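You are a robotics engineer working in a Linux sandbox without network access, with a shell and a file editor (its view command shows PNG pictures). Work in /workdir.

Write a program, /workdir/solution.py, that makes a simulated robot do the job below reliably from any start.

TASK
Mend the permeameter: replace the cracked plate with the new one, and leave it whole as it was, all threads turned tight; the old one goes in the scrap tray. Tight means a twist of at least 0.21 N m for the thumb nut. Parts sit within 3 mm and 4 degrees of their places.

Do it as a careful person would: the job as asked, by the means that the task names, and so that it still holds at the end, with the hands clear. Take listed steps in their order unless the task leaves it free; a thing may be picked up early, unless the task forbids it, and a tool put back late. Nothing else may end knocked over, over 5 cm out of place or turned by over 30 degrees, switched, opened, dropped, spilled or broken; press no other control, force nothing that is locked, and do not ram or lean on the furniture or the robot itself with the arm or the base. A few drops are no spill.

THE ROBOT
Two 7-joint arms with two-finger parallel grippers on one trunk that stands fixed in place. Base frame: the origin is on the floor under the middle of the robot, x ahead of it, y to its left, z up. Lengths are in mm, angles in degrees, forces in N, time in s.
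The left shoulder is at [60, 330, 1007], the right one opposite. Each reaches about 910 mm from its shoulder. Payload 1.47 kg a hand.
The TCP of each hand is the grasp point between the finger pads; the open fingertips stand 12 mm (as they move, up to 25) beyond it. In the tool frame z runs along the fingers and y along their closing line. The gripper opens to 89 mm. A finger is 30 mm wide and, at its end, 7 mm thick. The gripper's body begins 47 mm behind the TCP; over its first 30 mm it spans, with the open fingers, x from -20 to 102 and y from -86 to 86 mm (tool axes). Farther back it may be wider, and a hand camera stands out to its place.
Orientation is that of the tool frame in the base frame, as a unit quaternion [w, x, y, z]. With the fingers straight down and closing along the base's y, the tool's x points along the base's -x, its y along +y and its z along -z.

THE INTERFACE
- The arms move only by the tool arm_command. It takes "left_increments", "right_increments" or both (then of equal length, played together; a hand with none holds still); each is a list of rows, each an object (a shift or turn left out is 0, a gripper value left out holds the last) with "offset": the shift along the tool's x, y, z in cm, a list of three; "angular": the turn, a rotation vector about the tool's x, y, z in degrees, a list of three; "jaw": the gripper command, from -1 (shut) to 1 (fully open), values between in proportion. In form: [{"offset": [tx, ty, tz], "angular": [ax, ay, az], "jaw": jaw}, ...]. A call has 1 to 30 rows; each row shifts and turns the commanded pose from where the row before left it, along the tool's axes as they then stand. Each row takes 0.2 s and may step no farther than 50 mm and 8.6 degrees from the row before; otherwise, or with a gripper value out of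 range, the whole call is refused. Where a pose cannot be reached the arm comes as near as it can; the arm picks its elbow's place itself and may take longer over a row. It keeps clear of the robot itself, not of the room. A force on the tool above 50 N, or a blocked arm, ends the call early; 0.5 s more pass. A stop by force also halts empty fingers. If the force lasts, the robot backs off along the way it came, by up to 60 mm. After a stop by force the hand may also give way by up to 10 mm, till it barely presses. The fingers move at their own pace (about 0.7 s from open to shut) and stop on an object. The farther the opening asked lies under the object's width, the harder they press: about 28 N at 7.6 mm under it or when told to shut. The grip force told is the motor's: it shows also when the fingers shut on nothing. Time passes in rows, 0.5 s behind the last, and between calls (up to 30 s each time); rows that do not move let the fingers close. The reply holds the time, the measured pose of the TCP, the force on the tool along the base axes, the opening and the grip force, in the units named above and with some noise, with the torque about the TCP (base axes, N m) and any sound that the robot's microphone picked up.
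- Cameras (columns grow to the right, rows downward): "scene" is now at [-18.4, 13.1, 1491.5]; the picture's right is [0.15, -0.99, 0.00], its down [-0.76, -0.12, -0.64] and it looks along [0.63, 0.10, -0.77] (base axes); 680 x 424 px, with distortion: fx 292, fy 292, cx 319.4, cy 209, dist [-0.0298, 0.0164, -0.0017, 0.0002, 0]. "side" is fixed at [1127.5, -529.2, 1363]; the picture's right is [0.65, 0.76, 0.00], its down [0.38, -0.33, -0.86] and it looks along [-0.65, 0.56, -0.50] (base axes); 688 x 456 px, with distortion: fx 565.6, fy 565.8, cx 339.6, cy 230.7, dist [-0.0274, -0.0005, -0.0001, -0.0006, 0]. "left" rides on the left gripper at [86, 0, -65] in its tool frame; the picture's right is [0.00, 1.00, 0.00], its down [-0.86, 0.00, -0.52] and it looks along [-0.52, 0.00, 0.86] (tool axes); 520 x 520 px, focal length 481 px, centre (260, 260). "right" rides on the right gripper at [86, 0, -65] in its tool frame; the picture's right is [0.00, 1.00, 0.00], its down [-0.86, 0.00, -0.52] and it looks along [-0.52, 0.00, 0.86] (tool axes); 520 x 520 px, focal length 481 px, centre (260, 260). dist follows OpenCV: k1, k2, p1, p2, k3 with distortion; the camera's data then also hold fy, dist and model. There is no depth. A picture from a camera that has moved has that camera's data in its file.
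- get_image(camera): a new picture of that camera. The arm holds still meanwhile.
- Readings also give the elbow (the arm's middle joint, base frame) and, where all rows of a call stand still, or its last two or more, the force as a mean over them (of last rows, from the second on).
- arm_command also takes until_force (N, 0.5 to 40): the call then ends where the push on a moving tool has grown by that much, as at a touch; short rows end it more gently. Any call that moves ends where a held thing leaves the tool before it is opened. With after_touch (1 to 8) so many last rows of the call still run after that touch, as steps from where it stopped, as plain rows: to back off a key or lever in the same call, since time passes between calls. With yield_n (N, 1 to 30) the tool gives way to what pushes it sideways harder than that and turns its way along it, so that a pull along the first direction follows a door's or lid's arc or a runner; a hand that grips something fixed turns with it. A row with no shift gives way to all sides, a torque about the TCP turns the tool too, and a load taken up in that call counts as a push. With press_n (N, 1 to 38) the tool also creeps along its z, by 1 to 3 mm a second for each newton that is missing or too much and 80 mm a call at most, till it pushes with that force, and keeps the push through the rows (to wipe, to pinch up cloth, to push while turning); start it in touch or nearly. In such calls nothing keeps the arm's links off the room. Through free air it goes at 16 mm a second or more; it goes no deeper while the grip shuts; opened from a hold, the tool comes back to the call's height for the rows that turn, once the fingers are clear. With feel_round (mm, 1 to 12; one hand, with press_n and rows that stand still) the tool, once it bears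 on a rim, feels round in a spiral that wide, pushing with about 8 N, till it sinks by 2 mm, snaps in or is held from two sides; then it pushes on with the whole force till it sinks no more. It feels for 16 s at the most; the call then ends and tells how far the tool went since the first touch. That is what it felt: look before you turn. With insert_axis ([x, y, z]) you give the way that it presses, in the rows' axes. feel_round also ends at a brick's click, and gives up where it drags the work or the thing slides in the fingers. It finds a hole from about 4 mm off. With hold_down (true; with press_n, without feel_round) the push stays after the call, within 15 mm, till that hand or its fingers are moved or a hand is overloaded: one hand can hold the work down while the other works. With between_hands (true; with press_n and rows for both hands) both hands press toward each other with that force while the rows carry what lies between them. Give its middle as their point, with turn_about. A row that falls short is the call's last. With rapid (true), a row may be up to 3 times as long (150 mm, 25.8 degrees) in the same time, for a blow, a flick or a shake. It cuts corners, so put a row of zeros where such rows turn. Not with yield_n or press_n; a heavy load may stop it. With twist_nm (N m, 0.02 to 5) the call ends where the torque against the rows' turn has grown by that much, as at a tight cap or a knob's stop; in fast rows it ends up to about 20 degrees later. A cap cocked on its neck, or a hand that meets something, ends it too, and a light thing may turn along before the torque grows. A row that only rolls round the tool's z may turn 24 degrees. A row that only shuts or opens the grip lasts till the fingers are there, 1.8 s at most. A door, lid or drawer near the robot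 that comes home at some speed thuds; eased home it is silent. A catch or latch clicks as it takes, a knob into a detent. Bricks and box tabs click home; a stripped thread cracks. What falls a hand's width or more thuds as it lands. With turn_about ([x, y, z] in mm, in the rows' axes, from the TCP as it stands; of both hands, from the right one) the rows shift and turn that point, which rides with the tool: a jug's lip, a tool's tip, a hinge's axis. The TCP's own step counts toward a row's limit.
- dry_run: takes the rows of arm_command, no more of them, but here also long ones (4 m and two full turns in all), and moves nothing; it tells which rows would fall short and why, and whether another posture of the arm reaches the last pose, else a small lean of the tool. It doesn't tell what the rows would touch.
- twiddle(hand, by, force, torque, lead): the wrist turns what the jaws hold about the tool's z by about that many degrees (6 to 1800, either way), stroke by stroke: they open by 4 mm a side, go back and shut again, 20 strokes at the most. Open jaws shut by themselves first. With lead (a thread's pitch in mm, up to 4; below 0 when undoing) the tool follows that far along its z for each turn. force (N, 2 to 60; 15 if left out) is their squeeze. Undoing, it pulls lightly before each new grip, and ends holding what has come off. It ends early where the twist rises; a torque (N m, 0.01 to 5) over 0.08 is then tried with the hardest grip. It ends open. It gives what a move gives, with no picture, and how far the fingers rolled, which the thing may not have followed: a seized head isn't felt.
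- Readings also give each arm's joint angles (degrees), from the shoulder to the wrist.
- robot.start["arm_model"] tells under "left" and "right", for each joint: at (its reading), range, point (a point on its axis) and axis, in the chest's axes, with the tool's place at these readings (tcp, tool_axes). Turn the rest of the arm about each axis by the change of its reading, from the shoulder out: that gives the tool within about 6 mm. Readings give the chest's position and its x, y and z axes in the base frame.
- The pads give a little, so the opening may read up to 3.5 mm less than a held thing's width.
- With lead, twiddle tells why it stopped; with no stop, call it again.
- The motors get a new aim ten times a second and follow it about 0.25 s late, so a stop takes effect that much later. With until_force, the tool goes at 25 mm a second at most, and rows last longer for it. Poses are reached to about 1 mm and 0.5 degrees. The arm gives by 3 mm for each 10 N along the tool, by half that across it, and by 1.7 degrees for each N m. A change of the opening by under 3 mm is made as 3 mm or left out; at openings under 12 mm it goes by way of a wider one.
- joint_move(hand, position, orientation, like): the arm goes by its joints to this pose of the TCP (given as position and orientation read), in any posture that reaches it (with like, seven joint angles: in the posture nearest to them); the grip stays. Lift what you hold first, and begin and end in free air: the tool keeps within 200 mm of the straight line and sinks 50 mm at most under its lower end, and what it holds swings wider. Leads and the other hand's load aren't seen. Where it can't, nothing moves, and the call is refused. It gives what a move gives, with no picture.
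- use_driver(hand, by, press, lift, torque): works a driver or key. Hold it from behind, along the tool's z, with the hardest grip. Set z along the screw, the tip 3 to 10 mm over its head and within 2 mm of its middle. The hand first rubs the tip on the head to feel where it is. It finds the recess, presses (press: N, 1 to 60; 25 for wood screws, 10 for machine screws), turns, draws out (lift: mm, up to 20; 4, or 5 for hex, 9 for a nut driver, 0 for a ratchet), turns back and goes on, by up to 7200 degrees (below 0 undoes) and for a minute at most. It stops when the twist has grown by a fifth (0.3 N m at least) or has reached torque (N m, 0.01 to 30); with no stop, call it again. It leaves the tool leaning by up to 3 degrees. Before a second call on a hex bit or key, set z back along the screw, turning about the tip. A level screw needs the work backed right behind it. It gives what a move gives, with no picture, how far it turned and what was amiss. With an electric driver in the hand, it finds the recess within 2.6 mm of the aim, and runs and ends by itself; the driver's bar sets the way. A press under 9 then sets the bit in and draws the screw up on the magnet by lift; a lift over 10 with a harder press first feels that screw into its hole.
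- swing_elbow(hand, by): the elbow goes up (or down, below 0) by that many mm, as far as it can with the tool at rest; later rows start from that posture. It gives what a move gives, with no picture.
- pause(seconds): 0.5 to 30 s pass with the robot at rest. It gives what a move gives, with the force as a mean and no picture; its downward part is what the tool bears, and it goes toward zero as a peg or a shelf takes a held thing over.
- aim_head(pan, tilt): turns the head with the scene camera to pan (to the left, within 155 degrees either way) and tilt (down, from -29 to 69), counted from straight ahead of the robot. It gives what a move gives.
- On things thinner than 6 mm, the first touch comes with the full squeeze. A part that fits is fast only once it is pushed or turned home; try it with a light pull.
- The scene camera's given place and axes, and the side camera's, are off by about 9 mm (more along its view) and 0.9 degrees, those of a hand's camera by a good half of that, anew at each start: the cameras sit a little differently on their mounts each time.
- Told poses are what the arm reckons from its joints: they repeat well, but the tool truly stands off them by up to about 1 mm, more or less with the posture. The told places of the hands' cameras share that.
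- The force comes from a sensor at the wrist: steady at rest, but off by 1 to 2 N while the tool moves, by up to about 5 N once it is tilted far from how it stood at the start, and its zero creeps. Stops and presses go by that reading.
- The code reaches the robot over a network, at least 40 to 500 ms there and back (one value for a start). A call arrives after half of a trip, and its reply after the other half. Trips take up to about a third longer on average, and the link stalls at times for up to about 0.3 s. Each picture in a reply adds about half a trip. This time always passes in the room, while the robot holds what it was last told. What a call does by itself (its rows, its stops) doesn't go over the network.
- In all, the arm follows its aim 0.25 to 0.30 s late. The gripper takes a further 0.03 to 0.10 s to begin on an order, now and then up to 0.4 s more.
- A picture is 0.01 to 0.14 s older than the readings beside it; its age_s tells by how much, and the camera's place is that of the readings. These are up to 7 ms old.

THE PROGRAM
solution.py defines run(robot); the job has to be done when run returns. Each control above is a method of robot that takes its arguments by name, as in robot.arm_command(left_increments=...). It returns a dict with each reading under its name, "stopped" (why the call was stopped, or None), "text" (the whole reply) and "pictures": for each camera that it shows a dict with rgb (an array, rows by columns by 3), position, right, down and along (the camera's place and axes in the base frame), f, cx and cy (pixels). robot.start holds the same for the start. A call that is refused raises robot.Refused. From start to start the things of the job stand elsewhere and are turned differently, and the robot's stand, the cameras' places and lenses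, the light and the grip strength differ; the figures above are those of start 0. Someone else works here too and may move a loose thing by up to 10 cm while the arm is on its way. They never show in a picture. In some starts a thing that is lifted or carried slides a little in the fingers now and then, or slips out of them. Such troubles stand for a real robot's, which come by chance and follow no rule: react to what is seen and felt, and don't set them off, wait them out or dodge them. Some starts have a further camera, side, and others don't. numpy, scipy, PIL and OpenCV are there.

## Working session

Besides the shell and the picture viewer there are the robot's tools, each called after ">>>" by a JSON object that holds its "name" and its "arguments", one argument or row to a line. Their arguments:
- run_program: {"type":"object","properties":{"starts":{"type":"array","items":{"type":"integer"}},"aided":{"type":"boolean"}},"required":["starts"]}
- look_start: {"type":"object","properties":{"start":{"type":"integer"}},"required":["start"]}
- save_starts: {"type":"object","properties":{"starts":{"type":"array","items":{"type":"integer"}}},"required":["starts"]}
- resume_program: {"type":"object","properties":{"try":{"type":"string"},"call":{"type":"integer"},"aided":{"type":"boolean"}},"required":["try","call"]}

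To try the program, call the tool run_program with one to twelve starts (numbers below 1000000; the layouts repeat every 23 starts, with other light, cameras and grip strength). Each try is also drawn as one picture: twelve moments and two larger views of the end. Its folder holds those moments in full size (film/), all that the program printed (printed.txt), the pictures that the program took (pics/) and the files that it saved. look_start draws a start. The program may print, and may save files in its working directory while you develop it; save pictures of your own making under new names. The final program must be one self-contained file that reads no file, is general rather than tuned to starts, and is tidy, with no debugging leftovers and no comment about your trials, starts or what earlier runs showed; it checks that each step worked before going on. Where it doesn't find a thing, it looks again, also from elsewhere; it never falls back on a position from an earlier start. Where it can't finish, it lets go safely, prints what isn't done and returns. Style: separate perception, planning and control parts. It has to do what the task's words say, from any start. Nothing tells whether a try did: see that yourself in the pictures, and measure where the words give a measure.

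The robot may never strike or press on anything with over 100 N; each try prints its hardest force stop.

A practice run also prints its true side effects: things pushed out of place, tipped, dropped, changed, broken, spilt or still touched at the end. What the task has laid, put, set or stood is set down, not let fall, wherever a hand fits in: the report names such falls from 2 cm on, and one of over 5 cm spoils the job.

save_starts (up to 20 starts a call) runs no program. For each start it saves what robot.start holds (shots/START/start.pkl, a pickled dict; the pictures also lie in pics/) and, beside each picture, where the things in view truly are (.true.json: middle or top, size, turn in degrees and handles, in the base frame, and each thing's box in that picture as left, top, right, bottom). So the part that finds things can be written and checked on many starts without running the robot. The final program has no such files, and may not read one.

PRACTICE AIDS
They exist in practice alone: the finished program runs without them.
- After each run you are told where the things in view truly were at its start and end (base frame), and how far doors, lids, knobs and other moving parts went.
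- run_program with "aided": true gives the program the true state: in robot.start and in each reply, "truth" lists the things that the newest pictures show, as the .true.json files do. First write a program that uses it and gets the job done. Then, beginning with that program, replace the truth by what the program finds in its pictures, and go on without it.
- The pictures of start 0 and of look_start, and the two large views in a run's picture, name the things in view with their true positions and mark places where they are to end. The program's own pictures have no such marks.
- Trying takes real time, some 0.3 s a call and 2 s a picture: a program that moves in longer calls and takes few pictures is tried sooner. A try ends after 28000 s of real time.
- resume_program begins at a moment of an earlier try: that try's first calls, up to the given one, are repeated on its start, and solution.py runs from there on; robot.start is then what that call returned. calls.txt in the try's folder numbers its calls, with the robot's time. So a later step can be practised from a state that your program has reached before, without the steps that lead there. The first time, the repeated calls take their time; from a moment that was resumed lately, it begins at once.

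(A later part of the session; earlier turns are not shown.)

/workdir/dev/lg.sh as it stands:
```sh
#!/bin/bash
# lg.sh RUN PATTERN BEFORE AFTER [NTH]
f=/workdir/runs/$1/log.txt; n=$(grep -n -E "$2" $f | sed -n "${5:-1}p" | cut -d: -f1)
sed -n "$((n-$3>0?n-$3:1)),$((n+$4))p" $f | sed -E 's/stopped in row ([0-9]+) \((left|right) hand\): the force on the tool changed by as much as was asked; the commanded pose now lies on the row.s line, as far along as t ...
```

>>> {"name": "run_program", "arguments": {
  "starts": [1,6,11,2,3,8,9,12,13,14,15,17],
  "aided": true
}}

```text
start 1: the program ran to its end; ended at 1253 s after 330 calls; force stops 0; side effects: none; picture: runs/025_start1/film.png
truly, at the start (base frame, mm): cell base middle [685.0, -8.0, 795.0], turned -47.0 degrees; new plate middle [589.0, -243.0, 744.0], turned -162.0 degrees; brass soil ring middle [678.0, -1.0, 791.0], turned -47.0 degrees; cell head middle [678.0, -1.0, 832.0], turned -47.0 degrees; thumb nut middle [644.0, 36.0, 841.0], turned -47.0 degrees; thumb nut middle [712.0, -37.0, 841.0], turned -47.0 degrees; cracked plate middle [678.0, -1.0, 766.0], turned -47.0 degrees; scrap top [760.0, -270.0, 744.0], turned -90.0 degrees
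truly, at the end (base frame, mm): cell base middle [683.0, -10.0, 795.0], turned -49.0 degrees; new plate middle [589.0, -243.0, 744.0], turned -162.0 degrees; brass soil ring middle [677.0, -2.0, 791.0], turned -49.0 degrees; cell head middle [677.0, -2.0, 832.0], turned -49.0 degrees; thumb nut middle [644.0, 36.0, 841.0], turned 132.0 degrees; thumb nut middle [709.0, -40.0, 841.0], turned 108.0 degrees; cracked plate middle [677.0, -2.0, 766.0], turned -49.0 degrees; scrap top [760.0, -270.0, 744.0], turned -90.0 degrees
lean 0
calls 330 sim 1252.9 real 1675

start 6: the program ran to its end; ended at 1351 s after 363 calls; force stops 0; side effects: none; picture: runs/025_start6/film.png
truly, at the start (base frame, mm): cell base middle [725.0, 253.0, 795.0], turned -160.0 degrees; new plate middle [552.0, 149.0, 744.0], turned -99.0 degrees; brass soil ring middle [735.0, 257.0, 791.0], turned -160.0 degrees; cell head middle [735.0, 257.0, 832.0], turned -160.0 degrees; thumb nut middle [781.0, 274.0, 841.0], turned -160.0 degrees; thumb nut middle [688.0, 239.0, 841.0], turned -160.0 degrees; cracked plate middle [735.0, 257.0, 766.0], turned -160.0 degrees; scrap top [706.0, -50.0, 744.0], turned -167.0 degrees
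truly, at the end (base frame, mm): cell base middle [726.0, 258.0, 795.0], turned -165.0 degrees; new plate middle [552.0, 149.0, 744.0], turned -99.0 degrees; brass soil ring middle [735.0, 261.0, 791.0], turned -165.0 degrees; cell head middle [735.0, 261.0, 832.0], turned -165.0 degrees; thumb nut middle [784.0, 273.0, 841.0], turned -20.0 degrees; thumb nut middle [687.0, 248.0, 841.0], turned -159.0 degrees; cracked plate middle [735.0, 261.0, 766.0], turned -165.0 degrees; scrap top [706.0, -50.0, 744.0], turned -167.0 degrees
lean 0
849s   the thumb nut does not sit in its seat
calls 363 sim 1351.0 real 1871

start 11: the program ran to its end; ended at 1180 s after 329 calls; force stops 0; side effects: none; picture: runs/025_start11/film.png
truly, at the start (base frame, mm): cell base middle [677.0, 69.0, 795.0], turned -26.0 degrees; new plate middle [572.0, -55.0, 744.0], turned 87.0 degrees; brass soil ring middle [668.0, 74.0, 791.0], turned -26.0 degrees; cell head middle [668.0, 74.0, 832.0], turned -26.0 degrees; thumb nut middle [623.0, 96.0, 841.0], turned -26.0 degrees; thumb nut middle [713.0, 52.0, 841.0], turned -26.0 degrees; cracked plate middle [668.0, 74.0, 766.0], turned -26.0 degrees; scrap top [725.0, -136.0, 744.0], turned -75.0 degrees
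truly, at the end (base frame, mm): cell base middle [677.0, 69.0, 795.0], turned -27.0 degrees; new plate middle [572.0, -55.0, 744.0], turned 87.0 degrees; brass soil ring middle [668.0, 74.0, 791.0], turned -27.0 degrees; cell head middle [668.0, 74.0, 832.0], turned -27.0 degrees; thumb nut middle [624.0, 97.0, 841.0], turned -28.0 degrees; thumb nut middle [713.0, 51.0, 841.0], turned -7.0 degrees; cracked plate middle [668.0, 74.0, 766.0], turned -27.0 degrees; scrap top [725.0, -136.0, 744.0], turned -75.0 degrees
lean 0
calls 329 sim 1179.6 real 1563

start 2: the program ran to its end; ended at 1264 s after 322 calls; force stops 0; side effects: none; picture: runs/025_start2/film.png
truly, at the start (base frame, mm): cell base middle [636.0, 80.0, 795.0], turned -91.0 degrees; new plate middle [547.0, -64.0, 744.0], turned -99.0 degrees; brass soil ring middle [636.0, 90.0, 791.0], turned -91.0 degrees; cell head middle [636.0, 90.0, 832.0], turned -91.0 degrees; thumb nut middle [637.0, 140.0, 841.0], turned -91.0 degrees; thumb nut middle [635.0, 40.0, 841.0], turned -91.0 degrees; cracked plate middle [636.0, 90.0, 766.0], turned -91.0 degrees; scrap top [760.0, -170.0, 744.0], turned -90.0 degrees
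truly, at the end (base frame, mm): cell base middle [635.0, 80.0, 795.0], turned -91.0 degrees; new plate middle [547.0, -64.0, 744.0], turned -99.0 degrees; brass soil ring middle [635.0, 90.0, 791.0], turned -91.0 degrees; cell head middle [635.0, 90.0, 832.0], turned -91.0 degrees; thumb nut middle [637.0, 140.0, 841.0], turned 110.0 degrees; thumb nut middle [635.0, 40.0, 841.0], turned 69.0 degrees; cracked plate middle [635.0, 90.0, 766.0], turned -91.0 degrees; scrap top [760.0, -170.0, 744.0], turned -90.0 degrees
lean 3
calls 322 sim 1264.1 real 1690

start 3: the program ran to its end; ended at 1355 s after 328 calls; force stops 0; side effects: none; picture: runs/025_start3/film.png
truly, at the start (base frame, mm): cell base middle [618.0, 212.0, 795.0], turned -137.0 degrees; new plate middle [754.0, -89.0, 744.0], turned 98.0 degrees; brass soil ring middle [625.0, 219.0, 791.0], turned -137.0 degrees; cell head middle [625.0, 219.0, 832.0], turned -137.0 degrees; thumb nut middle [661.0, 253.0, 841.0], turned -137.0 degrees; thumb nut middle [589.0, 185.0, 841.0], turned -137.0 degrees; cracked plate middle [625.0, 219.0, 766.0], turned -137.0 degrees; scrap top [582.0, -129.0, 744.0], turned 98.0 degrees; scrap tray middle [582.0, -129.0, 754.0], turned 98.0 degrees
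truly, at the end (base frame, mm): cell base middle [617.0, 213.0, 795.0], turned -141.0 degrees; new plate middle [754.0, -89.0, 744.0], turned 98.0 degrees; brass soil ring middle [624.0, 220.0, 791.0], turned -141.0 degrees; cell head middle [624.0, 220.0, 832.0], turned -141.0 degrees; thumb nut middle [663.0, 251.0, 841.0], turned -118.0 degrees; thumb nut middle [585.0, 188.0, 841.0], turned 161.0 degrees; cracked plate middle [624.0, 219.0, 766.0], turned -141.0 degrees; scrap top [582.0, -129.0, 744.0], turned 98.0 degrees
lean 3
calls 328 sim 1354.7 real 1846

start 8: the program ran to its end; ended at 1278 s after 319 calls; force stops 0; side effects: none; picture: runs/025_start8/film.png
truly, at the start (base frame, mm): cell base middle [632.0, 91.0, 795.0], turned -80.0 degrees; new plate middle [764.0, 86.0, 744.0], turned 149.0 degrees; brass soil ring middle [630.0, 101.0, 791.0], turned -80.0 degrees; cell head middle [630.0, 101.0, 832.0], turned -80.0 degrees; thumb nut middle [621.0, 150.0, 841.0], turned -80.0 degrees; thumb nut middle [639.0, 52.0, 841.0], turned -80.0 degrees; cracked plate middle [630.0, 101.0, 766.0], turned -80.0 degrees; scrap top [760.0, -170.0, 744.0], turned -90.0 degrees; scrap tray middle [760.0, -170.0, 754.0], turned -90.0 degrees
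truly, at the end (base frame, mm): cell base middle [632.0, 91.0, 795.0], turned -81.0 degrees; new plate middle [764.0, 86.0, 744.0], turned 149.0 degrees; brass soil ring middle [630.0, 101.0, 791.0], turned -81.0 degrees; cell head middle [630.0, 101.0, 832.0], turned -81.0 degrees; thumb nut middle [623.0, 150.0, 841.0], turned 120.0 degrees; thumb nut middle [638.0, 51.0, 841.0], turned 101.0 degrees; cracked plate middle [630.0, 101.0, 766.0], turned -81.0 degrees; scrap top [760.0, -170.0, 744.0], turned -90.0 degrees
lean 3
calls 319 sim 1278.0 real 1719

start 9: the program ran to its end; ended at 1679 s after 401 calls; force stops 0; side effects: none; picture: runs/025_start9/film.png
truly, at the start (base frame, mm): cell base middle [601.0, 147.0, 795.0], turned -124.0 degrees; new plate middle [763.0, 97.0, 744.0], turned -19.0 degrees; brass soil ring middle [606.0, 156.0, 791.0], turned -124.0 degrees; cell head middle [606.0, 156.0, 832.0], turned -124.0 degrees; thumb nut middle [634.0, 197.0, 841.0], turned -124.0 degrees; thumb nut middle [579.0, 114.0, 841.0], turned -124.0 degrees; cracked plate middle [606.0, 156.0, 766.0], turned -124.0 degrees; scrap top [670.0, -63.0, 744.0], turned 93.0 degrees; scrap tray middle [670.0, -63.0, 754.0], turned 93.0 degrees
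truly, at the end (base frame, mm): cell base middle [602.0, 147.0, 795.0], turned -123.0 degrees; new plate middle [763.0, 97.0, 744.0], turned -19.0 degrees; brass soil ring middle [607.0, 155.0, 791.0], turned -123.0 degrees; cell head middle [607.0, 155.0, 832.0], turned -123.0 degrees; thumb nut middle [635.0, 198.0, 841.0], turned -102.0 degrees; thumb nut middle [580.0, 114.0, 841.0], turned 30.0 degrees; cracked plate middle [607.0, 156.0, 766.0], turned -123.0 degrees; scrap top [670.0, -63.0, 744.0], turned 93.0 degrees
lean 5
834s   the thumb nut has not come off its thread
calls 401 sim 1678.5 real 2369

start 12: the program ran to its end; ended at 1738 s after 407 calls; force stops 0; side effects: none; picture: runs/025_start12/film.png
truly, at the start (base frame, mm): cell base middle [645.0, 203.0, 795.0], turned -125.0 degrees; new plate middle [759.0, 1.0, 744.0], turned 113.0 degrees; brass soil ring middle [650.0, 212.0, 791.0], turned -125.0 degrees; cell head middle [650.0, 212.0, 832.0], turned -125.0 degrees; thumb nut middle [679.0, 253.0, 841.0], turned -125.0 degrees; thumb nut middle [622.0, 170.0, 841.0], turned -125.0 degrees; cracked plate middle [650.0, 211.0, 766.0], turned -125.0 degrees; scrap top [760.0, -170.0, 744.0], turned -90.0 degrees
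truly, at the end (base frame, mm): cell base middle [644.0, 198.0, 795.0], turned -134.0 degrees; new plate middle [759.0, 1.0, 744.0], turned 113.0 degrees; brass soil ring middle [651.0, 205.0, 791.0], turned -134.0 degrees; cell head middle [651.0, 205.0, 832.0], turned -134.0 degrees; thumb nut middle [686.0, 241.0, 841.0], turned -129.0 degrees; thumb nut middle [616.0, 169.0, 841.0], turned -162.0 degrees; cracked plate middle [651.0, 205.0, 766.0], turned -134.0 degrees; scrap top [760.0, -170.0, 744.0], turned -90.0 degrees
lean 5
751s   the thumb nut has not come off its thread
calls 407 sim 1738.3 real 2300

start 13: the program ran to its end; ended at 1465 s after 374 calls; force stops 0; side effects: none; picture: runs/025_start13/film.png
truly, at the start (base frame, mm): cell base middle [662.0, 151.0, 795.0], turned -101.0 degrees; new plate middle [605.0, -35.0, 744.0], turned -70.0 degrees; brass soil ring middle [664.0, 161.0, 791.0], turned -101.0 degrees; cell head middle [664.0, 161.0, 832.0], turned -101.0 degrees; thumb nut middle [674.0, 210.0, 841.0], turned -101.0 degrees; thumb nut middle [654.0, 112.0, 841.0], turned -101.0 degrees; cracked plate middle [664.0, 161.0, 766.0], turned -101.0 degrees; scrap top [760.0, -170.0, 744.0], turned -90.0 degrees
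truly, at the end (base frame, mm): cell base middle [661.0, 151.0, 795.0], turned -101.0 degrees; new plate middle [605.0, -35.0, 744.0], turned -70.0 degrees; brass soil ring middle [663.0, 161.0, 791.0], turned -101.0 degrees; cell head middle [663.0, 162.0, 832.0], turned -102.0 degrees; thumb nut middle [672.0, 210.0, 841.0], turned -100.0 degrees; thumb nut middle [653.0, 112.0, 841.0], turned -59.0 degrees; cracked plate middle [663.0, 161.0, 766.0], turned -102.0 degrees; scrap top [760.0, -170.0, 744.0], turned -90.0 degrees
lean 5
1162s   the thumb nut does not sit in its seat
calls 374 sim 1464.9 real 1961

start 14: the program ran to its end; ended at 2144 s after 669 calls; force stops 0; side effects: none; picture: runs/025_start14/film.png
truly, at the start (base frame, mm): cell base middle [621.0, 198.0, 795.0], turned -125.0 degrees; new plate middle [806.0, 264.0, 744.0], turned 171.0 degrees; brass soil ring middle [627.0, 206.0, 791.0], turned -125.0 degrees; cell head middle [627.0, 206.0, 832.0], turned -125.0 degrees; thumb nut middle [656.0, 247.0, 841.0], turned -125.0 degrees; thumb nut middle [598.0, 165.0, 841.0], turned -125.0 degrees; cracked plate middle [627.0, 206.0, 766.0], turned -125.0 degrees; scrap top [661.0, -59.0, 744.0], turned 133.0 degrees; scrap tray middle [661.0, -59.0, 754.0], turned 133.0 degrees
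truly, at the end (base frame, mm): cell base middle [621.0, 197.0, 795.0], turned -127.0 degrees; new plate middle [806.0, 264.0, 744.0], turned 171.0 degrees; brass soil ring middle [627.0, 205.0, 791.0], turned -127.0 degrees; cell head middle [627.0, 205.0, 832.0], turned -127.0 degrees; thumb nut middle [657.0, 245.0, 841.0], turned 74.0 degrees; thumb nut middle [597.0, 165.0, 841.0], turned -61.0 degrees; cracked plate middle [627.0, 205.0, 766.0], turned -127.0 degrees; scrap top [661.0, -59.0, 744.0], turned 133.0 degrees
lean 7
826s   the thumb nut does not sit in its seat
1120s   the thumb nut does not sit in its seat
1783s   the thumb nut does not sit in its seat
calls 669 sim 2143.7 real 2836

start 15: the program ran to its end; ended at 1535 s after 424 calls; force stops 0; side effects: none; picture: runs/025_start15/film.png
truly, at the start (base frame, mm): cell base middle [668.0, 200.0, 795.0], turned -111.0 degrees; new plate middle [727.0, -4.0, 744.0], turned 6.0 degrees; brass soil ring middle [671.0, 209.0, 791.0], turned -111.0 degrees; cell head middle [671.0, 209.0, 832.0], turned -111.0 degrees; thumb nut middle [689.0, 256.0, 841.0], turned -111.0 degrees; thumb nut middle [653.0, 162.0, 841.0], turned -111.0 degrees; cracked plate middle [671.0, 209.0, 766.0], turned -111.0 degrees; scrap top [760.0, -170.0, 744.0], turned -90.0 degrees
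truly, at the end (base frame, mm): cell base middle [668.0, 199.0, 795.0], turned -112.0 degrees; new plate middle [727.0, -4.0, 744.0], turned 6.0 degrees; brass soil ring middle [672.0, 208.0, 791.0], turned -112.0 degrees; cell head middle [671.0, 209.0, 832.0], turned -112.0 degrees; thumb nut middle [690.0, 254.0, 841.0], turned 89.0 degrees; thumb nut middle [653.0, 162.0, 841.0], turned 69.0 degrees; cracked plate middle [671.0, 208.0, 766.0], turned -112.0 degrees; scrap top [760.0, -170.0, 744.0], turned -90.0 degrees
lean 7
890s   the thumb nut does not sit in its seat
calls 424 sim 1535.0 real 2010

start 17: the program ran to its end; ended at 3627 s after 1051 calls; force stops 0; side effects: none; picture: runs/025_start17/film.png
truly, at the start (base frame, mm): cell base middle [663.0, 169.0, 795.0], turned -100.0 degrees; new plate middle [552.0, 24.0, 744.0], turned -60.0 degrees; brass soil ring middle [665.0, 178.0, 791.0], turned -100.0 degrees; cell head middle [665.0, 178.0, 832.0], turned -100.0 degrees; thumb nut middle [673.0, 228.0, 841.0], turned -100.0 degrees; thumb nut middle [656.0, 129.0, 841.0], turned -100.0 degrees; cracked plate middle [665.0, 178.0, 766.0], turned -100.0 degrees; scrap top [760.0, -120.0, 744.0], turned -90.0 degrees
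truly, at the end (base frame, mm): cell base middle [662.0, 170.0, 795.0], turned -99.0 degrees; new plate middle [552.0, 24.0, 744.0], turned -60.0 degrees; brass soil ring middle [663.0, 180.0, 791.0], turned -99.0 degrees; cell head middle [663.0, 180.0, 832.0], turned -99.0 degrees; thumb nut middle [671.0, 229.0, 843.0], turned 132.0 degrees; thumb nut middle [663.0, 457.0, 748.0], turned -1.0 degrees; cracked plate middle [664.0, 180.0, 766.0], turned -99.0 degrees; scrap top [760.0, -120.0, 744.0], turned -90.0 degrees
lean 7
751s   the thumb nut does not sit in its seat
1346s   the thumb nut does not sit in its seat
1806s   the thumb nut does not sit in its seat
2440s   the thumb nut does not sit in its seat
2788s   the thumb nut does not sit in its seat
3266s   the thumb nut does not sit in its seat
3552s   the thumb nut slipped out of the fingers
3613s   a pose was out of reach
3618s   a pose was out of reach
3622s   a pose was out of reach
FAILED put_on
3623s   a pose was out of reach
3624s   a pose was out of reach
3625s   a pose was out of reach
3626s   a pose was out of reach
3627s   a pose was out of reach
3627s   a pose was out of reach
calls 1051 sim 3627.4 real 4607
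```

```bash
cd /workdir && W=230 dev/lg.sh 025_start6 "does not sit" 62 3 | grep -v -E "jaw|find_cell|hover"
```

```text
128 605s l idle p[780.3 272.9 881.5] F[-0.5 0.3 -0.9] Mz 0.00 w 31.6 g 29 J7 24 [trim<insert<put_on]
129 607s l 14rows u3.5 p[780. 272.4 875.6] F[-1.1 0.2 -0.8] Mz 0.01 w 31.6 g 28 J7 24 TOUCH 8 [feel<ease_in<insert<put_on]
130 610s l idle {'press_n': 8} p[780. 272.4 875.5] F[-7. 0.7 6.9] Mz 0.01 w 31.6 g 28 J7 24 [ease_in<insert<put_on]
131 612s l idle {'press_n': 8, 'feel_round': 3} p[779.1 271.8 866.6] F[-1.1 0.6 0.3] Mz -0.03 w 31.6 g 28 J7 24 the left tool went since the first touch: [-0.8, -0.4, -8.9] | stopped in row 10 (left hand): it sank and bears again,
 find_on_cell #137: thumb nut at [781.5 272.5 839.3] yaw 47.6 tilt 0.0 sup 0.79/78 pur 1.00 ERR [ 0.5 -0.5] z -0.7 
138 620s l 11rows u5.0 p[780.3 272.8 868.1] F[-0.5 0.4 0. ] Mz 0.00 w 44.3 g 0 J7 24 N[144] [feel<approach<turn<settle]
139 621s l 1rows p[781.6 273.1 866.6] F[-0.7 0.4 -0.6] Mz 0.01 w 44.3 g 0 J7 24 N[144] [follow<move<twiddle<turn]
140 622s l idle p[781.6 273. 866.9] F[-0.6 0.3 -0.7] Mz 0.01 w 44.3 g 0 J7 24 N[144] [trim<twiddle<turn<settle]
141 623s l 1rows p[781.6 273. 866.9] F[-0.6 0.4 -0.6] Mz 0.01 w 44.3 g 0 J7 24 N[144] [follow<move<trim<twiddle]
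142 624s l idle p[781.6 273. 866.9] F[-0.7 0.3 -0.7] Mz 0.01 w 44.3 g 0 J7 24 N[144] [trim<twiddle<turn<settle]
143 625s l 1rows p[780.4 272.2 867.5] F[-0.6 0.3 -1.2] Mz 0.00 w 44.3 g 0 J7 24 N[144] [follow<move<trim<twiddle]
144 626s l idle p[780.6 272.4 867.7] F[-0.6 0.4 -0.9] Mz 0.00 w 44.3 g 0 J7 24 N[144] [trim<twiddle<turn<settle]
145 626s l 1rows p[781.5 272.6 866.6] F[-0.3 0.3 -0.2] Mz 0.00 w 44.3 g 0 J7 24 N[144] [follow<move<trim<twiddle]
146 627s l idle p[781.4 272.6 866.7] F[-0.5 0.4 -0.6] Mz 0.00 w 44.3 g 0 J7 24 N[144] [trim<twiddle<turn<settle]
147 692s l twiddle {'by': 607.0779288672812, 'force': 15, 'torque': 0.08, 'lead': 1.25} p[780.8 272.7 864. ] F[-0.1 0.3 -0.9] Mz 0.01 w 46.7 g 0 J7 -26 fingers rolled: 592.0 | strokes: 8 | stopped: the twist at the wrist rose to t
 find_on_cell #152: thumb nut at [781.9 272.6 837.9] yaw 35.4 tilt 0.0 sup 0.83/77 pur 1.00 ERR [ 0.9 -0.4] z -0.1 
153 702s l 12rows u5.0 p[781.3 272.9 867.1] F[-0.1 0.4 -0.6] Mz 0.01 w 43.5 g 0 J7 23 N[-75] [feel<approach<turn<settle]
154 703s l 1rows p[781.4 272.8 866.1] F[-0.1 0.2 -0.8] Mz 0.01 w 43.5 g 0 J7 23 N[-75] [follow<move<twiddle<turn]
155 704s l idle p[781.4 272.9 866.2] F[-0.1 0.4 -0.6] Mz 0.02 w 43.5 g 0 J7 23 N[-75] [trim<twiddle<turn<settle]
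156 732s l twiddle {'by': 715.430113981917, 'force': 15, 'torque': 0.08, 'lead': 1.25} p[780.1 273.1 865.2] F[ 0. 0.6 -1. ] Mz 0.01 w 46.7 g 0 J7 -27 fingers rolled: 233.0 | strokes: 4 | stopped: the twist at the wrist rose to the
 find_on_cell #161: thumb nut at [781.6 272.2 836.2] yaw 15.6 tilt 0.0 sup 0.85/72 pur 1.00 ERR [ 0.6 -0.8] z -1.8 
162 742s l 12rows u5.0 p[781.2 271.6 865.3] F[-0.2 0.3 -0.9] Mz 0.02 w 44.0 g 0 J7 23 N[59] [feel<approach<turn<settle]
163 743s l 1rows p[781.2 271.6 865. ] F[-0.1 0.3 -1. ] Mz 0.01 w 44.0 g 0 J7 23 N[59] [follow<move<twiddle<turn]
164 744s l idle p[781.3 271.6 865.1] F[-0.3 0.3 -1. ] Mz 0.01 w 44.0 g 0 J7 23 N[59] [trim<twiddle<turn<settle]
165 745s l 1rows p[782.1 272.8 864.7] F[-0.2 0.3 -1.1] Mz 0.01 w 44.0 g 0 J7 23 N[59] [follow<move<trim<twiddle]
166 746s l idle p[781.9 272.7 864.5] F[-0.2 0.2 -1. ] Mz 0.01 w 44.0 g 0 J7 23 N[59] [trim<twiddle<turn<settle]
167 746s l 1rows p[781.9 272.8 864.4] F[-0.3 0.2 -1. ] Mz 0.00 w 44.0 g 0 J7 23 N[59] [follow<move<trim<twiddle]
168 747s l idle p[781.9 272.8 864.4] F[-0.2 0.1 -1.1] Mz 0.01 w 44.0 g 0 J7 23 N[59] [trim<twiddle<turn<settle]
169 748s l 1rows p[780.9 272.6 864.7] F[-0.5 0.2 -1.1] Mz 0.02 w 44.0 g 0 J7 23 N[59] [follow<move<trim<twiddle]
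170 749s l idle p[780.8 272.7 864.6] F[-0.4 0.2 -1.1] Mz 0.02 w 44.0 g 0 J7 23 N[59] [trim<twiddle<turn<settle]
171 750s l 1rows p[781.9 272.1 864.5] F[-0.4 0.6 -1.3] Mz 0.00 w 44.0 g 0 J7 23 N[59] [follow<move<trim<twiddle]
172 778s l twiddle {'by': 473.10931547074034, 'force': 15, 'torque': 0.08, 'lead': 1.25} p[782.8 272.7 862.6] F[-0.3 0.6 -1. ] Mz 0.01 w 45.6 g 0 J7 -27 fingers rolled: 233.0 | strokes: 4 | stopped: the twist at the wrist rose to 
 find_on_cell #177: thumb nut at [782.8 272.7 835.5] yaw -3.9 tilt 0.0 sup 0.86/77 pur 1.00 ERR [-0.2 -1.3] z -1.5 
178 788s l 12rows u5.0 p[781.5 272.7 864.4] F[-0.2 0.1 -1.1] Mz 0.00 w 42.9 g 0 J7 21 N[-165] [feel<approach<turn<settle]
179 789s l 1rows p[782.4 272.7 863.1] F[-0.3 0.5 -0.9] Mz 0.01 w 42.9 g 0 J7 21 N[-165] [follow<move<twiddle<turn]
180 790s l idle p[782.5 272.7 863.9] F[-0.2 0.5 -1.2] Mz 0.01 w 42.9 g 0 J7 21 N[-165] [trim<twiddle<turn<settle]
181 849s l twiddle {'by': 749.7003872133262, 'force': 15, 'torque': 0.08, 'lead': 1.25} p[784.2 273.8 859.9] F[-0.2 0.3 -1.3] Mz 0.01 w 46.4 g 0 J7 -51 fingers rolled: 616.0 | strokes: 7 N[-51] [twiddle<turn<settle<put_on]
##### 849s the thumb nut does not sit in its seat
182 850s l 3rows p[783.8 273.7 910.5] F[-0.7 0.2 -1.3] Mz 0.01 w 46.4 g 0 J7 -50 N[-51] [follow<move<rise<recover]
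```

```bash
cd /workdir && W=230 dev/lg.sh 025_start17 "slipped out" 12 70 | grep -v -E "jaw|find_cell" | head -60; W=250 dev/lg.sh 025_start9 "not come off" 30 3 | grep -E "twiddle \{|####"
```

```text
992 3448s l idle p[654.2 131.7 865.7] F[0.8 1. 0.9] Mz -0.05 w 43.7 g 0 J7 -73 N[113, -129] [trim<twiddle<turn<take_out]
993 3518s l twiddle {'by': -900.0, 'force': 25, 'torque': 0.8, 'lead': -1.25} p[653.5 129.9 868.4] F[0.8 1.2 0.6] Mz -0.05 w 45.1 g 0 J7 95 fingers rolled: -900.0 | strokes: 6 N[-67, -129] [twiddle<turn<take_out<take_off]
994 3519s l 1rows p[654.3 131. 869.2] F[0.5 1.3 0.9] Mz -0.06 w 45.1 g 0 J7 95 N[-67, -129] [follow<move<twiddle<turn]
995 3520s l idle p[654.2 131.2 869. ] F[0.6 1.2 0.6] Mz -0.06 w 45.1 g 0 J7 95 N[-67, -129] [trim<twiddle<turn<take_out]
996 3538s l twiddle {'by': -900.0, 'force': 25, 'torque': 0.8, 'lead': -1.25} p[653.4 130.2 875.3] F[0.7 0.9 0.6] Mz -0.05 w 30.3 g 28 J7 169 fingers rolled: -260.0 | strokes: 2 | stopped: it has come off its thread and is still h
998 3541s l 7rows u10.0 p[652.7 130.5 887.5] F[0.8 1.2 0.7] Mz -0.05 w 30.3 g 28 J7 170 N[-129] [feel<take_out<take_off<put_on]
 find_in_hand #1000: thumb nut at [654.2 129. 860.8] yaw -18.2 tilt 2.6 sup 0.32/71 pur 1.00 ERR [-0.8 -2. ] z 2.8 ttilt 4 held [ 1.5 -0.9 26.7] change [ 1.5 -0.9 -1.6]
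1001 3551s l 30rows p[621.2 142.2 885.6] F[0.8 1.1 0.7] Mz -0.04 w 15.5 g 0 J7 111 heard: thud | stopped in row 13 (left hand): the held thing left the tool N[-129] [follow<carry<park<take_off]
##### 3552s the thumb nut slipped out of the fingers
1003 3553s l 2rows p[620.9 142. 912.8] F[0.6 1.2 0.5] Mz -0.05 w 43.7 g 0 J7 112 N[-129] [follow<move<rise<recover]
1004 3559s l 25rows p[654.1 130.7 913.3] F[0.8 0.9 0.6] Mz -0.04 w 43.7 g 0 J7 -75 N[-129] [follow<move<hover<over_seat]
 find_on_cell #1007: thumb nut NONE 
1008 3564s l 11rows p[697.2 118.1 965.4] F[0.5 1.2 0.7] Mz -0.04 w 43.7 g 0 J7 0 N[-129] [follow<move<hover<views]
 find #1010: thumb nut at [585.6 136. 740.9] yaw -95.1 tilt 0.0 sup 0.98/48 pur 0.83 ERR [ 0.6 -1. ] z 0.9 
1011 3568s l 11rows p[654.1 130.8 913.4] F[0.7 0.9 0.4] Mz -0.05 w 44.0 g 0 J7 -76 N[-129] [follow<move<hover<over_seat]
1016 3575s l 13rows p[579. 136.4 913.1] F[ 1.8 0.8 -0.2] Mz -0.09 w 44.0 g 0 J7 53 N[-129] [follow<move<hover<line_up]
 find #1018: thumb nut at [586.4 137.2 740.9] yaw -101.5 tilt 0.0 sup 1.00/55 pur 1.00 ERR [1.4 0.2] z 0.9 
1019 3577s l 1rows p[580.3 137.3 913.4] F[ 1.4 0.8 -0.3] Mz -0.09 w 43.7 g 0 J7 53 N[-129] [follow<move<hover<line_up]
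1020 3579s l 5rows p[580.4 137.5 828.5] F[ 1.6 0.8 -0.2] Mz -0.08 w 44.0 g 0 J7 75 N[-129] [follow<move<line_up<pick]
 find #1022: thumb nut at [586.8 136.9 740.9] yaw -102.0 tilt 0.0 sup 1.00/56 pur 1.00 ERR [ 1.8 -0.1] z 0.9 
1023 3583s l 14rows u5.0 p[579. 137.4 773.5] F[ 1.4 0.7 -0.4] Mz -0.08 w 43.7 g 0 J7 91 N[-129] [feel<approach<grasp<pick]
1025 3586s l 4rows p[579.1 138.1 785.4] F[ 1.4 0.6 -0.5] Mz -0.08 w 31.1 g 28 J7 87 N[-129] [follow<move<pick<fetch]
 find_in_hand #1027: thumb nut at [586.8 138.3 754.4] yaw 179.8 tilt 1.7 sup 0.32/63 pur 1.00 ERR [0.8 0.3] z 2.4 held [-10.3 -0.4 30.5] change [ 1.3 -0.4 -0.5]
1028 3599s l 30rows p[648.4 445.2 807.3] F[ 1.3 0.7 -0.9] Mz -0.07 w 31.1 g 28 J7 106 N[-129] [follow<carry<park<fetch]
1029 3600s l 2rows p[656.7 455.2 807.6] F[ 1.4 0.4 -0.9] Mz -0.05 w 31.1 g 28 J7 109 N[-129] [follow<carry<park<fetch]
1030 3602s l 7rows u5.0 p[656. 455.5 783.9] F[ 1.6 0.8 -0.7] Mz -0.07 w 31.1 g 28 J7 102 N[-129] [feel<approach<touch_down<put_down]
1031 3606s l 23rows u3.5 p[656.5 455.4 773.6] F[ 1.3 0.6 -0.3] Mz -0.05 w 31.1 g 28 J7 100 TOUCH 14 N[-129] [feel<touch_down<put_down<park]
1034 3609s l 3rows p[656.4 456. 793.8] F[ 1.6 0.8 -0.7] Mz -0.08 w 44.0 g 0 J7 105 N[-129] [follow<move<put_down<park]
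1035 3611s l 6rows p[656. 454.6 912.7] F[ 1.6 0.7 -0.6] Mz -0.06 w 44.0 g 0 J7 130 N[-129] [follow<move<rise<put_down]
1037 3613s l 5rows p[661. 455.3 912.4] F[1. 1. 0.6] Mz -0.06 w 44.4 g 0 J7 163 N[-129] [follow<move<hover<line_up]
##### 3613s a pose was out of reach
1038 3614s l 4rows p[661. 455.9 912. ] F[0.9 0.9 0.2] Mz -0.05 w 44.0 g 0 J7 163 N[-129] [follow<move<hover<views]
1039 3615s l 8rows p[660.4 454.5 913.9] F[1. 1. 0.] Mz -0.06 w 44.0 g 0 J7 163 N[-129] [follow<move<hover<views]
1040 3616s l 8rows p[660. 455.1 914.2] F[0.9 1. 0. ] Mz -0.06 w 44.0 g 0 J7 165 N[-129] [follow<move<hover<views]
1041 3618s l 17rows p[551.8 447.9 980.1] F[1. 1.2 0.2] Mz -0.05 w 44.4 g 0 J7 175 N[-129] [follow<move<hover<rest]
##### 3618s a pose was out of reach
1042 3619s l 7rows p[567.2 450.8 978.3] F[0.8 1.1 0.4] Mz -0.05 w 44.0 g 0 J7 175 N[-129] [follow<move<hover<views]
1043 3620s l 13rows p[611.3 429.7 989.1] F[0.7 1.2 0.3] Mz -0.05 w 44.0 g 0 J7 176 N[-129] [follow<move<hover<views]
1044 3621s l 7rows p[611.6 430.2 988.5] F[0.8 0.8 0.3] Mz -0.04 w 44.0 g 0 J7 176 N[-129] [follow<move<hover<views]
1045 3622s l 15rows p[ 572.7 430.6 1006. ] F[0.8 1.2 0.4] Mz -0.04 w 44.4 g 0 J7 175 N[-129] [follow<move<hover<rest]
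##### 3622s a pose was out of reach
1046 3623s l 13rows p[ 566.8 430.3 1008. ] F[1. 0.7 0.8] Mz -0.04 w 44.4 g 0 J7 176 N[-129] [follow<move<hover<rest]
##### 3623s a pose was out of reach
1047 3624s l 13rows p[ 561.2 430.6 1008.7] F[1.1 0.9 0.4] Mz -0.05 w 44.0 g 0 J7 175 N[-129] [follow<move<hover<rest]
##### 3624s a pose was out of reach
1048 3625s l 13rows p[ 556.3 431.3 1009.4] F[0.8 1.1 0.4] Mz -0.04 w 44.0 g 0 J7 176 N[-129] [follow<move<hover<rest]
##### 3625s a pose was out of reach
1049 3626s l 13rows p[ 552.5 431.2 1010.8] F[0.8 0.8 0.5] Mz -0.04 w 44.0 g 0 J7 176 N[-129] [follow<move<hover<rest]
##### 3626s a pose was out of reach
1050 3627s l 13rows p[ 548. 431.4 1011.6] F[0.9 0.9 0.4] Mz -0.05 w 44.0 g 0 J7 175 N[-129] [follow<move<hover<rest]
##### 3627s a pose was out of reach
1051 3627s l 12rows p[ 544.8 431.4 1012.5] F[0.7 0.9 0.4] Mz -0.05 w 44.0 g 0 J7 175 N[-129] [follow<move<hover<rest]
##### 3627s a pose was out of reach
98 606s l twiddle {'by': -900.0, 'force': 25, 'torque': 0.8, 'lead': -1.25} p[577.8 114.3 865.3] F[-0.3 0. 0.5] Mz -0.01 w 46.8 g 0 J7 175 fingers rolled: -720.0 | strokes: 5 N[135] [twiddle<turn<take_out<take_off]
108 677s l twiddle {'by': -900.0, 'force': 25, 'torque': 0.8, 'lead': -1.25} p[576.3 114.9 869.2] F[-0.3 0.1 0.4] Mz -0.02 w 44.9 g 0 J7 175 fingers rolled: -720.0 | strokes: 5 N[133] [twiddle<turn<take_out<take_off]
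111 753s l twiddle {'by': -900.0, 'force': 25, 'torque': 0.8, 'lead': -1.25} p[576.1 115. 875.5] F[-0.1 -0.4 0.5] Mz -0.01 w 44.9 g 0 J7 176 fingers rolled: -900.0 | strokes: 6 N[-45] [twiddle<turn<take_out<take_off]
118 834s l twiddle {'by': -900.0, 'force': 25, 'torque': 0.8, 'lead': -1.25} p[577.3 114.7 875.8] F[-0.1 -0.2 0.8] Mz -0.02 w 43.9 g 0 J7 175 fingers rolled: -900.0 | strokes: 6 N[134] [twiddle<turn<take_out<take_off]
##### 834s the thumb nut has not come off its thread
```

```bash
cd /workdir && cat dev/gap.py; python dev/gap.py 025_start{1,6,11,2,3,8,9,12,13,14,15} 2>&1 | cut -c1-250; for s in 6 3 11; do echo == $s; grep -A400 "s clamp" runs/025_start$s/log.txt | grep "twiddle {" | sed -E 's/p\[.*Mz/Mz/; s/.force.: [0-9]+, //; s/, .lead.: -?1.25//; s/\[twiddle.*//' | cut -c1-200; done
```

```text
# gap.py RUN... : each nut's angle short of its thread's stop, through the clamping
import sys,pickle,glob,os,re
import numpy as np
wrap=lambda a:(a+180)%360-180
for r in sys.argv[1:]:
    run='/workdir/runs/'+r;on=False;ref={};out=[];clamp=False
    for l in open(run+'/log.txt'):
        if l.startswith('#####') and 'put on the thumb' in l: on=True
        if l.startswith('#####') and 'tighten the' in l: clamp=True
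        if not on: continue
        m=re.match(r"(\d+) (\d+)s . twiddle \{'by': (-?[\d.]+).*?'torque': ([\d.]+).*rolled: (-?[\d.]+)",l)
        if m and clamp: out.append('T%s:%d'%(m[4],float(m[5])))
        m=re.match(r"(\d+) get_image",l)
        if m and os.path.exists(run+'/p%03d.pkl'%int(m[1])):
            tr=pickle.load(open(run+'/p%03d.pkl'%int(m[1]),'rb'))['truth']
            b=[t for t in tr if t['name']=='cell base']
            if not b: continue
            b=b[0];d=np.array([np.cos(np.radians(b['yaw'])),np.sin(np.radians(b['yaw']))]);cur={}
            for t in tr:
                if t['name']=='thumb nut' and 838<t['centre'][2]<850:
                    k=int((np.array(t['centre'][:2])-b['centre'][:2])@d>-10);a=t['yaw']-b['yaw']
                    if t['centre'][2]>=848: ref[k]=a
                    if k in ref: cur[k]=int((a-ref[k]+20)%360-20)
            s='(%s,%s)'%(cur.get(0),cur.get(1))
            if clamp and (not out or out[-1]!=s): out.append(s)
    print(r,' '.join(out))
025_start1 
025_start6 
025_start11 
025_start2 
025_start3 
025_start8 
025_start9 
025_start12 
025_start13 
025_start14 
025_start15 
== 6
267 1127s l twiddle {'by': 253.76051022763713, 'torque': 0.08} Mz 0.01 w 48.1 g 0 J7 7 fingers rolled: 221.0 | strokes: 4 | stopped: the twist at the wrist rose to the torque asked for N[60, 166] 
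282 1154s l twiddle {'by': 900.0, 'torque': 0.08} Mz 0.01 w 45.9 g 0 J7 18 fingers rolled: 1.0 | strokes: 2 | stopped: the twist at the wrist rose to the torque asked for N[60, 159] 
291 1174s l twiddle {'by': -120.0, 'torque': 0.8} Mz 0.01 w 44.8 g 0 J7 135 fingers rolled: -120.0 | strokes: 2 N[60, -81] 
307 1232s l twiddle {'by': 900.0, 'torque': 0.08} Mz 0.01 w 45.6 g 0 J7 -12 fingers rolled: 382.0 | strokes: 5 | stopped: the twist at the wrist rose to the torque asked for N[27, -81] 
316 1259s l twiddle {'by': 150.0, 'torque': 0.4} Mz 0.01 w 46.7 g 0 J7 -81 fingers rolled: 109.0 | strokes: 3 | stopped: the twist at the wrist rose to the torque asked for N[27, 143] 
327 1286s l twiddle {'by': 150.0, 'torque': 0.4} Mz 0.01 w 44.8 g 0 J7 3 fingers rolled: 9.0 | strokes: 2 | stopped: the twist at the wrist rose to the torque asked for N[6, 143] 
342 1313s l twiddle {'by': 150.0, 'torque': 0.4} Mz 0.00 w 47.5 g 0 J7 6 fingers rolled: 1.0 | strokes: 2 | stopped: the twist at the wrist rose to the torque asked for N[6, 145] 
353 1338s l twiddle {'by': 150.0, 'torque': 0.4} Mz 0.01 w 47.5 g 0 J7 5 fingers rolled: 9.0 | strokes: 2 | stopped: the twist at the wrist rose to the torque asked for N[6, 145] 
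== 3
247 1144s l twiddle {'by': 900.0, 'torque': 0.08} Mz -0.01 w 46.4 g 0 J7 -87 fingers rolled: 360.0 | strokes: 4 | stopped: the twist at the wrist rose to the torque asked for N[-102, 40] 
263 1179s l twiddle {'by': -120.0, 'torque': 0.8} Mz -0.01 w 47.5 g 0 J7 164 fingers rolled: -120.0 | strokes: 2 N[-102, 161] 
276 1227s l twiddle {'by': 900.0, 'torque': 0.08} Mz -0.01 w 47.2 g 0 J7 8 fingers rolled: 276.0 | strokes: 4 | stopped: the twist at the wrist rose to the torque asked for N[-42, 161] 
287 1259s l twiddle {'by': 150.0, 'torque': 0.4} Mz -0.01 w 45.6 g 0 J7 -36 fingers rolled: 118.0 | strokes: 3 | stopped: the twist at the wrist rose to the torque asked for N[-43, 22] 
296 1286s l twiddle {'by': 150.0, 'torque': 0.4} Mz -0.01 w 47.5 g 0 J7 48 fingers rolled: 31.0 | strokes: 2 | stopped: the twist at the wrist rose to the torque asked for N[-58, 22] 
307 1313s l twiddle {'by': 150.0, 'torque': 0.4} Mz -0.01 w 44.9 g 0 J7 47 fingers rolled: 1.0 | strokes: 2 | stopped: the twist at the wrist rose to the torque asked for N[-58, 23] 
318 1340s l twiddle {'by': 150.0, 'torque': 0.4} Mz -0.01 w 46.4 g 0 J7 49 fingers rolled: 1.0 | strokes: 2 | stopped: the twist at the wrist rose to the torque asked for N[-58, 23] 
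== 11
227 947s l twiddle {'by': 900.0, 'torque': 0.08} Mz 0.01 w 45.9 g 0 J7 -42 fingers rolled: 642.0 | strokes: 6 | stopped: the twist at the wrist rose to the torque asked for N[11, 147] 
236 968s l twiddle {'by': -120.0, 'torque': 0.8} Mz 0.02 w 47.4 g 0 J7 112 fingers rolled: -120.0 | strokes: 2 N[131, 147] 
252 1027s l twiddle {'by': 900.0, 'torque': 0.08} Mz 0.00 w 46.2 g 0 J7 -57 fingers rolled: 474.0 | strokes: 5 | stopped: the twist at the wrist rose to the torque asked for N[131, 40] 
265 1050s l twiddle {'by': 150.0, 'torque': 0.4} Mz 0.02 w 47.7 g 0 J7 -140 fingers rolled: 150.0 | strokes: 2 N[-1, 40] 
280 1082s l twiddle {'by': 150.0, 'torque': 0.4} Mz 0.03 w 47.7 g 0 J7 -23 fingers rolled: 20.0 | strokes: 2 | stopped: the twist at the wrist rose to the torque asked for N[0, 40] 
295 1112s l twiddle {'by': 150.0, 'torque': 0.4} Mz 0.03 w 47.7 g 0 J7 -11 fingers rolled: 40.0 | strokes: 2 | stopped: the twist at the wrist rose to the torque asked for N[-1, 19] 
308 1141s l twiddle {'by': 150.0, 'torque': 0.4} Mz 0.03 w 48.1 g 0 J7 -24 fingers rolled: 10.0 | strokes: 2 | stopped: the twist at the wrist rose to the torque asked for N[-1, 20] 
319 1167s l twiddle {'by': 150.0, 'torque': 0.4} Mz 0.02 w 44.8 g 0 J7 -6 fingers rolled: 1.0 | strokes: 2 | stopped: the twist at the wrist rose to the torque asked for N[-1, 20] 
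```

```bash
cd /workdir && sed -i "s/if l.startswith('#####') and 'put on the thumb' in l: on=True/if l.startswith('#####') and ('put on the thumb' in l or 'put_on' in l): on=True/; s/if l.startswith('#####') and 'tighten the' in l: clamp=True/if l.startswith('#####') and ('tighten the' in l or 's clamp' in l): clamp=True/" dev/gap.py; python dev/gap.py 025_start{1,6,11,2,3,8,9,12,13,14,15} 2>&1 | cut -c1-250; for s in 1 6 11 2 3 8 9 12 13; do echo == $s $(grep -c "twiddle {'by': -900" runs/025_start$s/log.txt) $(grep -B400 "s clamp" runs/025_start$s/log.txt | grep "twiddle {'by': [0-9]" | grep -c "twist at the wrist"); done
```

```text
025_start1 (-6,325) T0.08:296 (-6,10) T0.8:-120 (-5,120) T0.08:303 (13,120) T0.4:110 (13,0) T0.4:10 (-1,0) T0.4:1 (-1,-1) T0.4:21 (0,-1)
025_start6 (268,53) T0.08:221 (22,53) T0.08:1 (15,53) T0.8:-120 (135,53) T0.08:382 (135,20) T0.4:109 (-1,20) T0.4:9 (-1,-1) T0.4:1 (1,-1) T0.4:9 (1,-1)
025_start11 (301,126) T0.08:642 (11,126) T0.8:-120 (131,126) T0.08:474 (131,19) T0.4:150 (-1,19) T0.4:20 (0,19) T0.4:40 (-1,-2) T0.4:10 (-1,-1) T0.4:1 (-1,-1)
025_start2 (-6,59) T0.08:318 (15,59) T0.8:-120 (132,59) T0.08:215 (132,195) T0.4:113 (1,195) T0.4:53 (1,178) T0.4:1 (-1,178) T0.4:1 (-1,177)
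025_start3 (57,318) T0.08:360 (18,318) T0.8:-120 (139,318) T0.08:276 (139,18) T0.4:118 (0,17) T0.4:31 (0,2) T0.4:1 (1,2) T0.4:1 (1,2)
025_start8 (305,81) T0.08:403 (305,9) T0.8:-120 (305,132) T0.08:292 (14,132) T0.4:121 (15,-1) T0.4:9 (1,-1) T0.4:20 (1,0) T0.4:1 (-2,0)
025_start9 (109,267) T0.08:401 (17,267) T0.8:-120 (137,267) T0.08:225 (137,15) T0.4:112 (0,15) T0.4:10 (0,-1) T0.4:1 (-1,-1) T0.4:1 (-1,-3)
025_start12 (33,119) T0.08:443 (33,20) T0.8:-120 (33,140) T0.08:309 (69,140) T0.4:111 (69,-2) T0.4:150 (-1,-2) T0.4:17 (-1,-2) T0.4:1 (-1,-3) T0.4:20 (0,-3)
025_start13 (84,14) T0.08:400 (17,15) T0.8:-120 (140,15) T0.08:342 (140,21) T0.4:110 (-1,21) T0.4:40 (-1,-2) T0.4:20 (-1,-2) T0.4:21 (-1,-1)
025_start14 (82,333) T0.08:87 (335,333) T0.8:-120 (99,333) T0.08:264 (99,41) T0.4:150 (305,41) T0.4:150 (154,41) T0.4:84 (79,42) T0.4:46 (79,-1) T0.4:1 (79,-1) T0.4:1 (79,-1)
025_start15 (168,90) T0.08:443 (35,90) T0.8:-120 (164,90) T0.08:279 (164,158) T0.4:150 (20,158) T0.4:41 (-2,158) T0.4:150 (-2,7) T0.4:19 (-2,-1) T0.4:1 (-2,-1) T0.4:20 (-2,-1)
== 1 6 1
== 6 7 4
== 11 6 0
== 2 6 1
== 3 6 0
== 8 6 0
== 9 11 5
== 12 10 3
== 13 6 4
```

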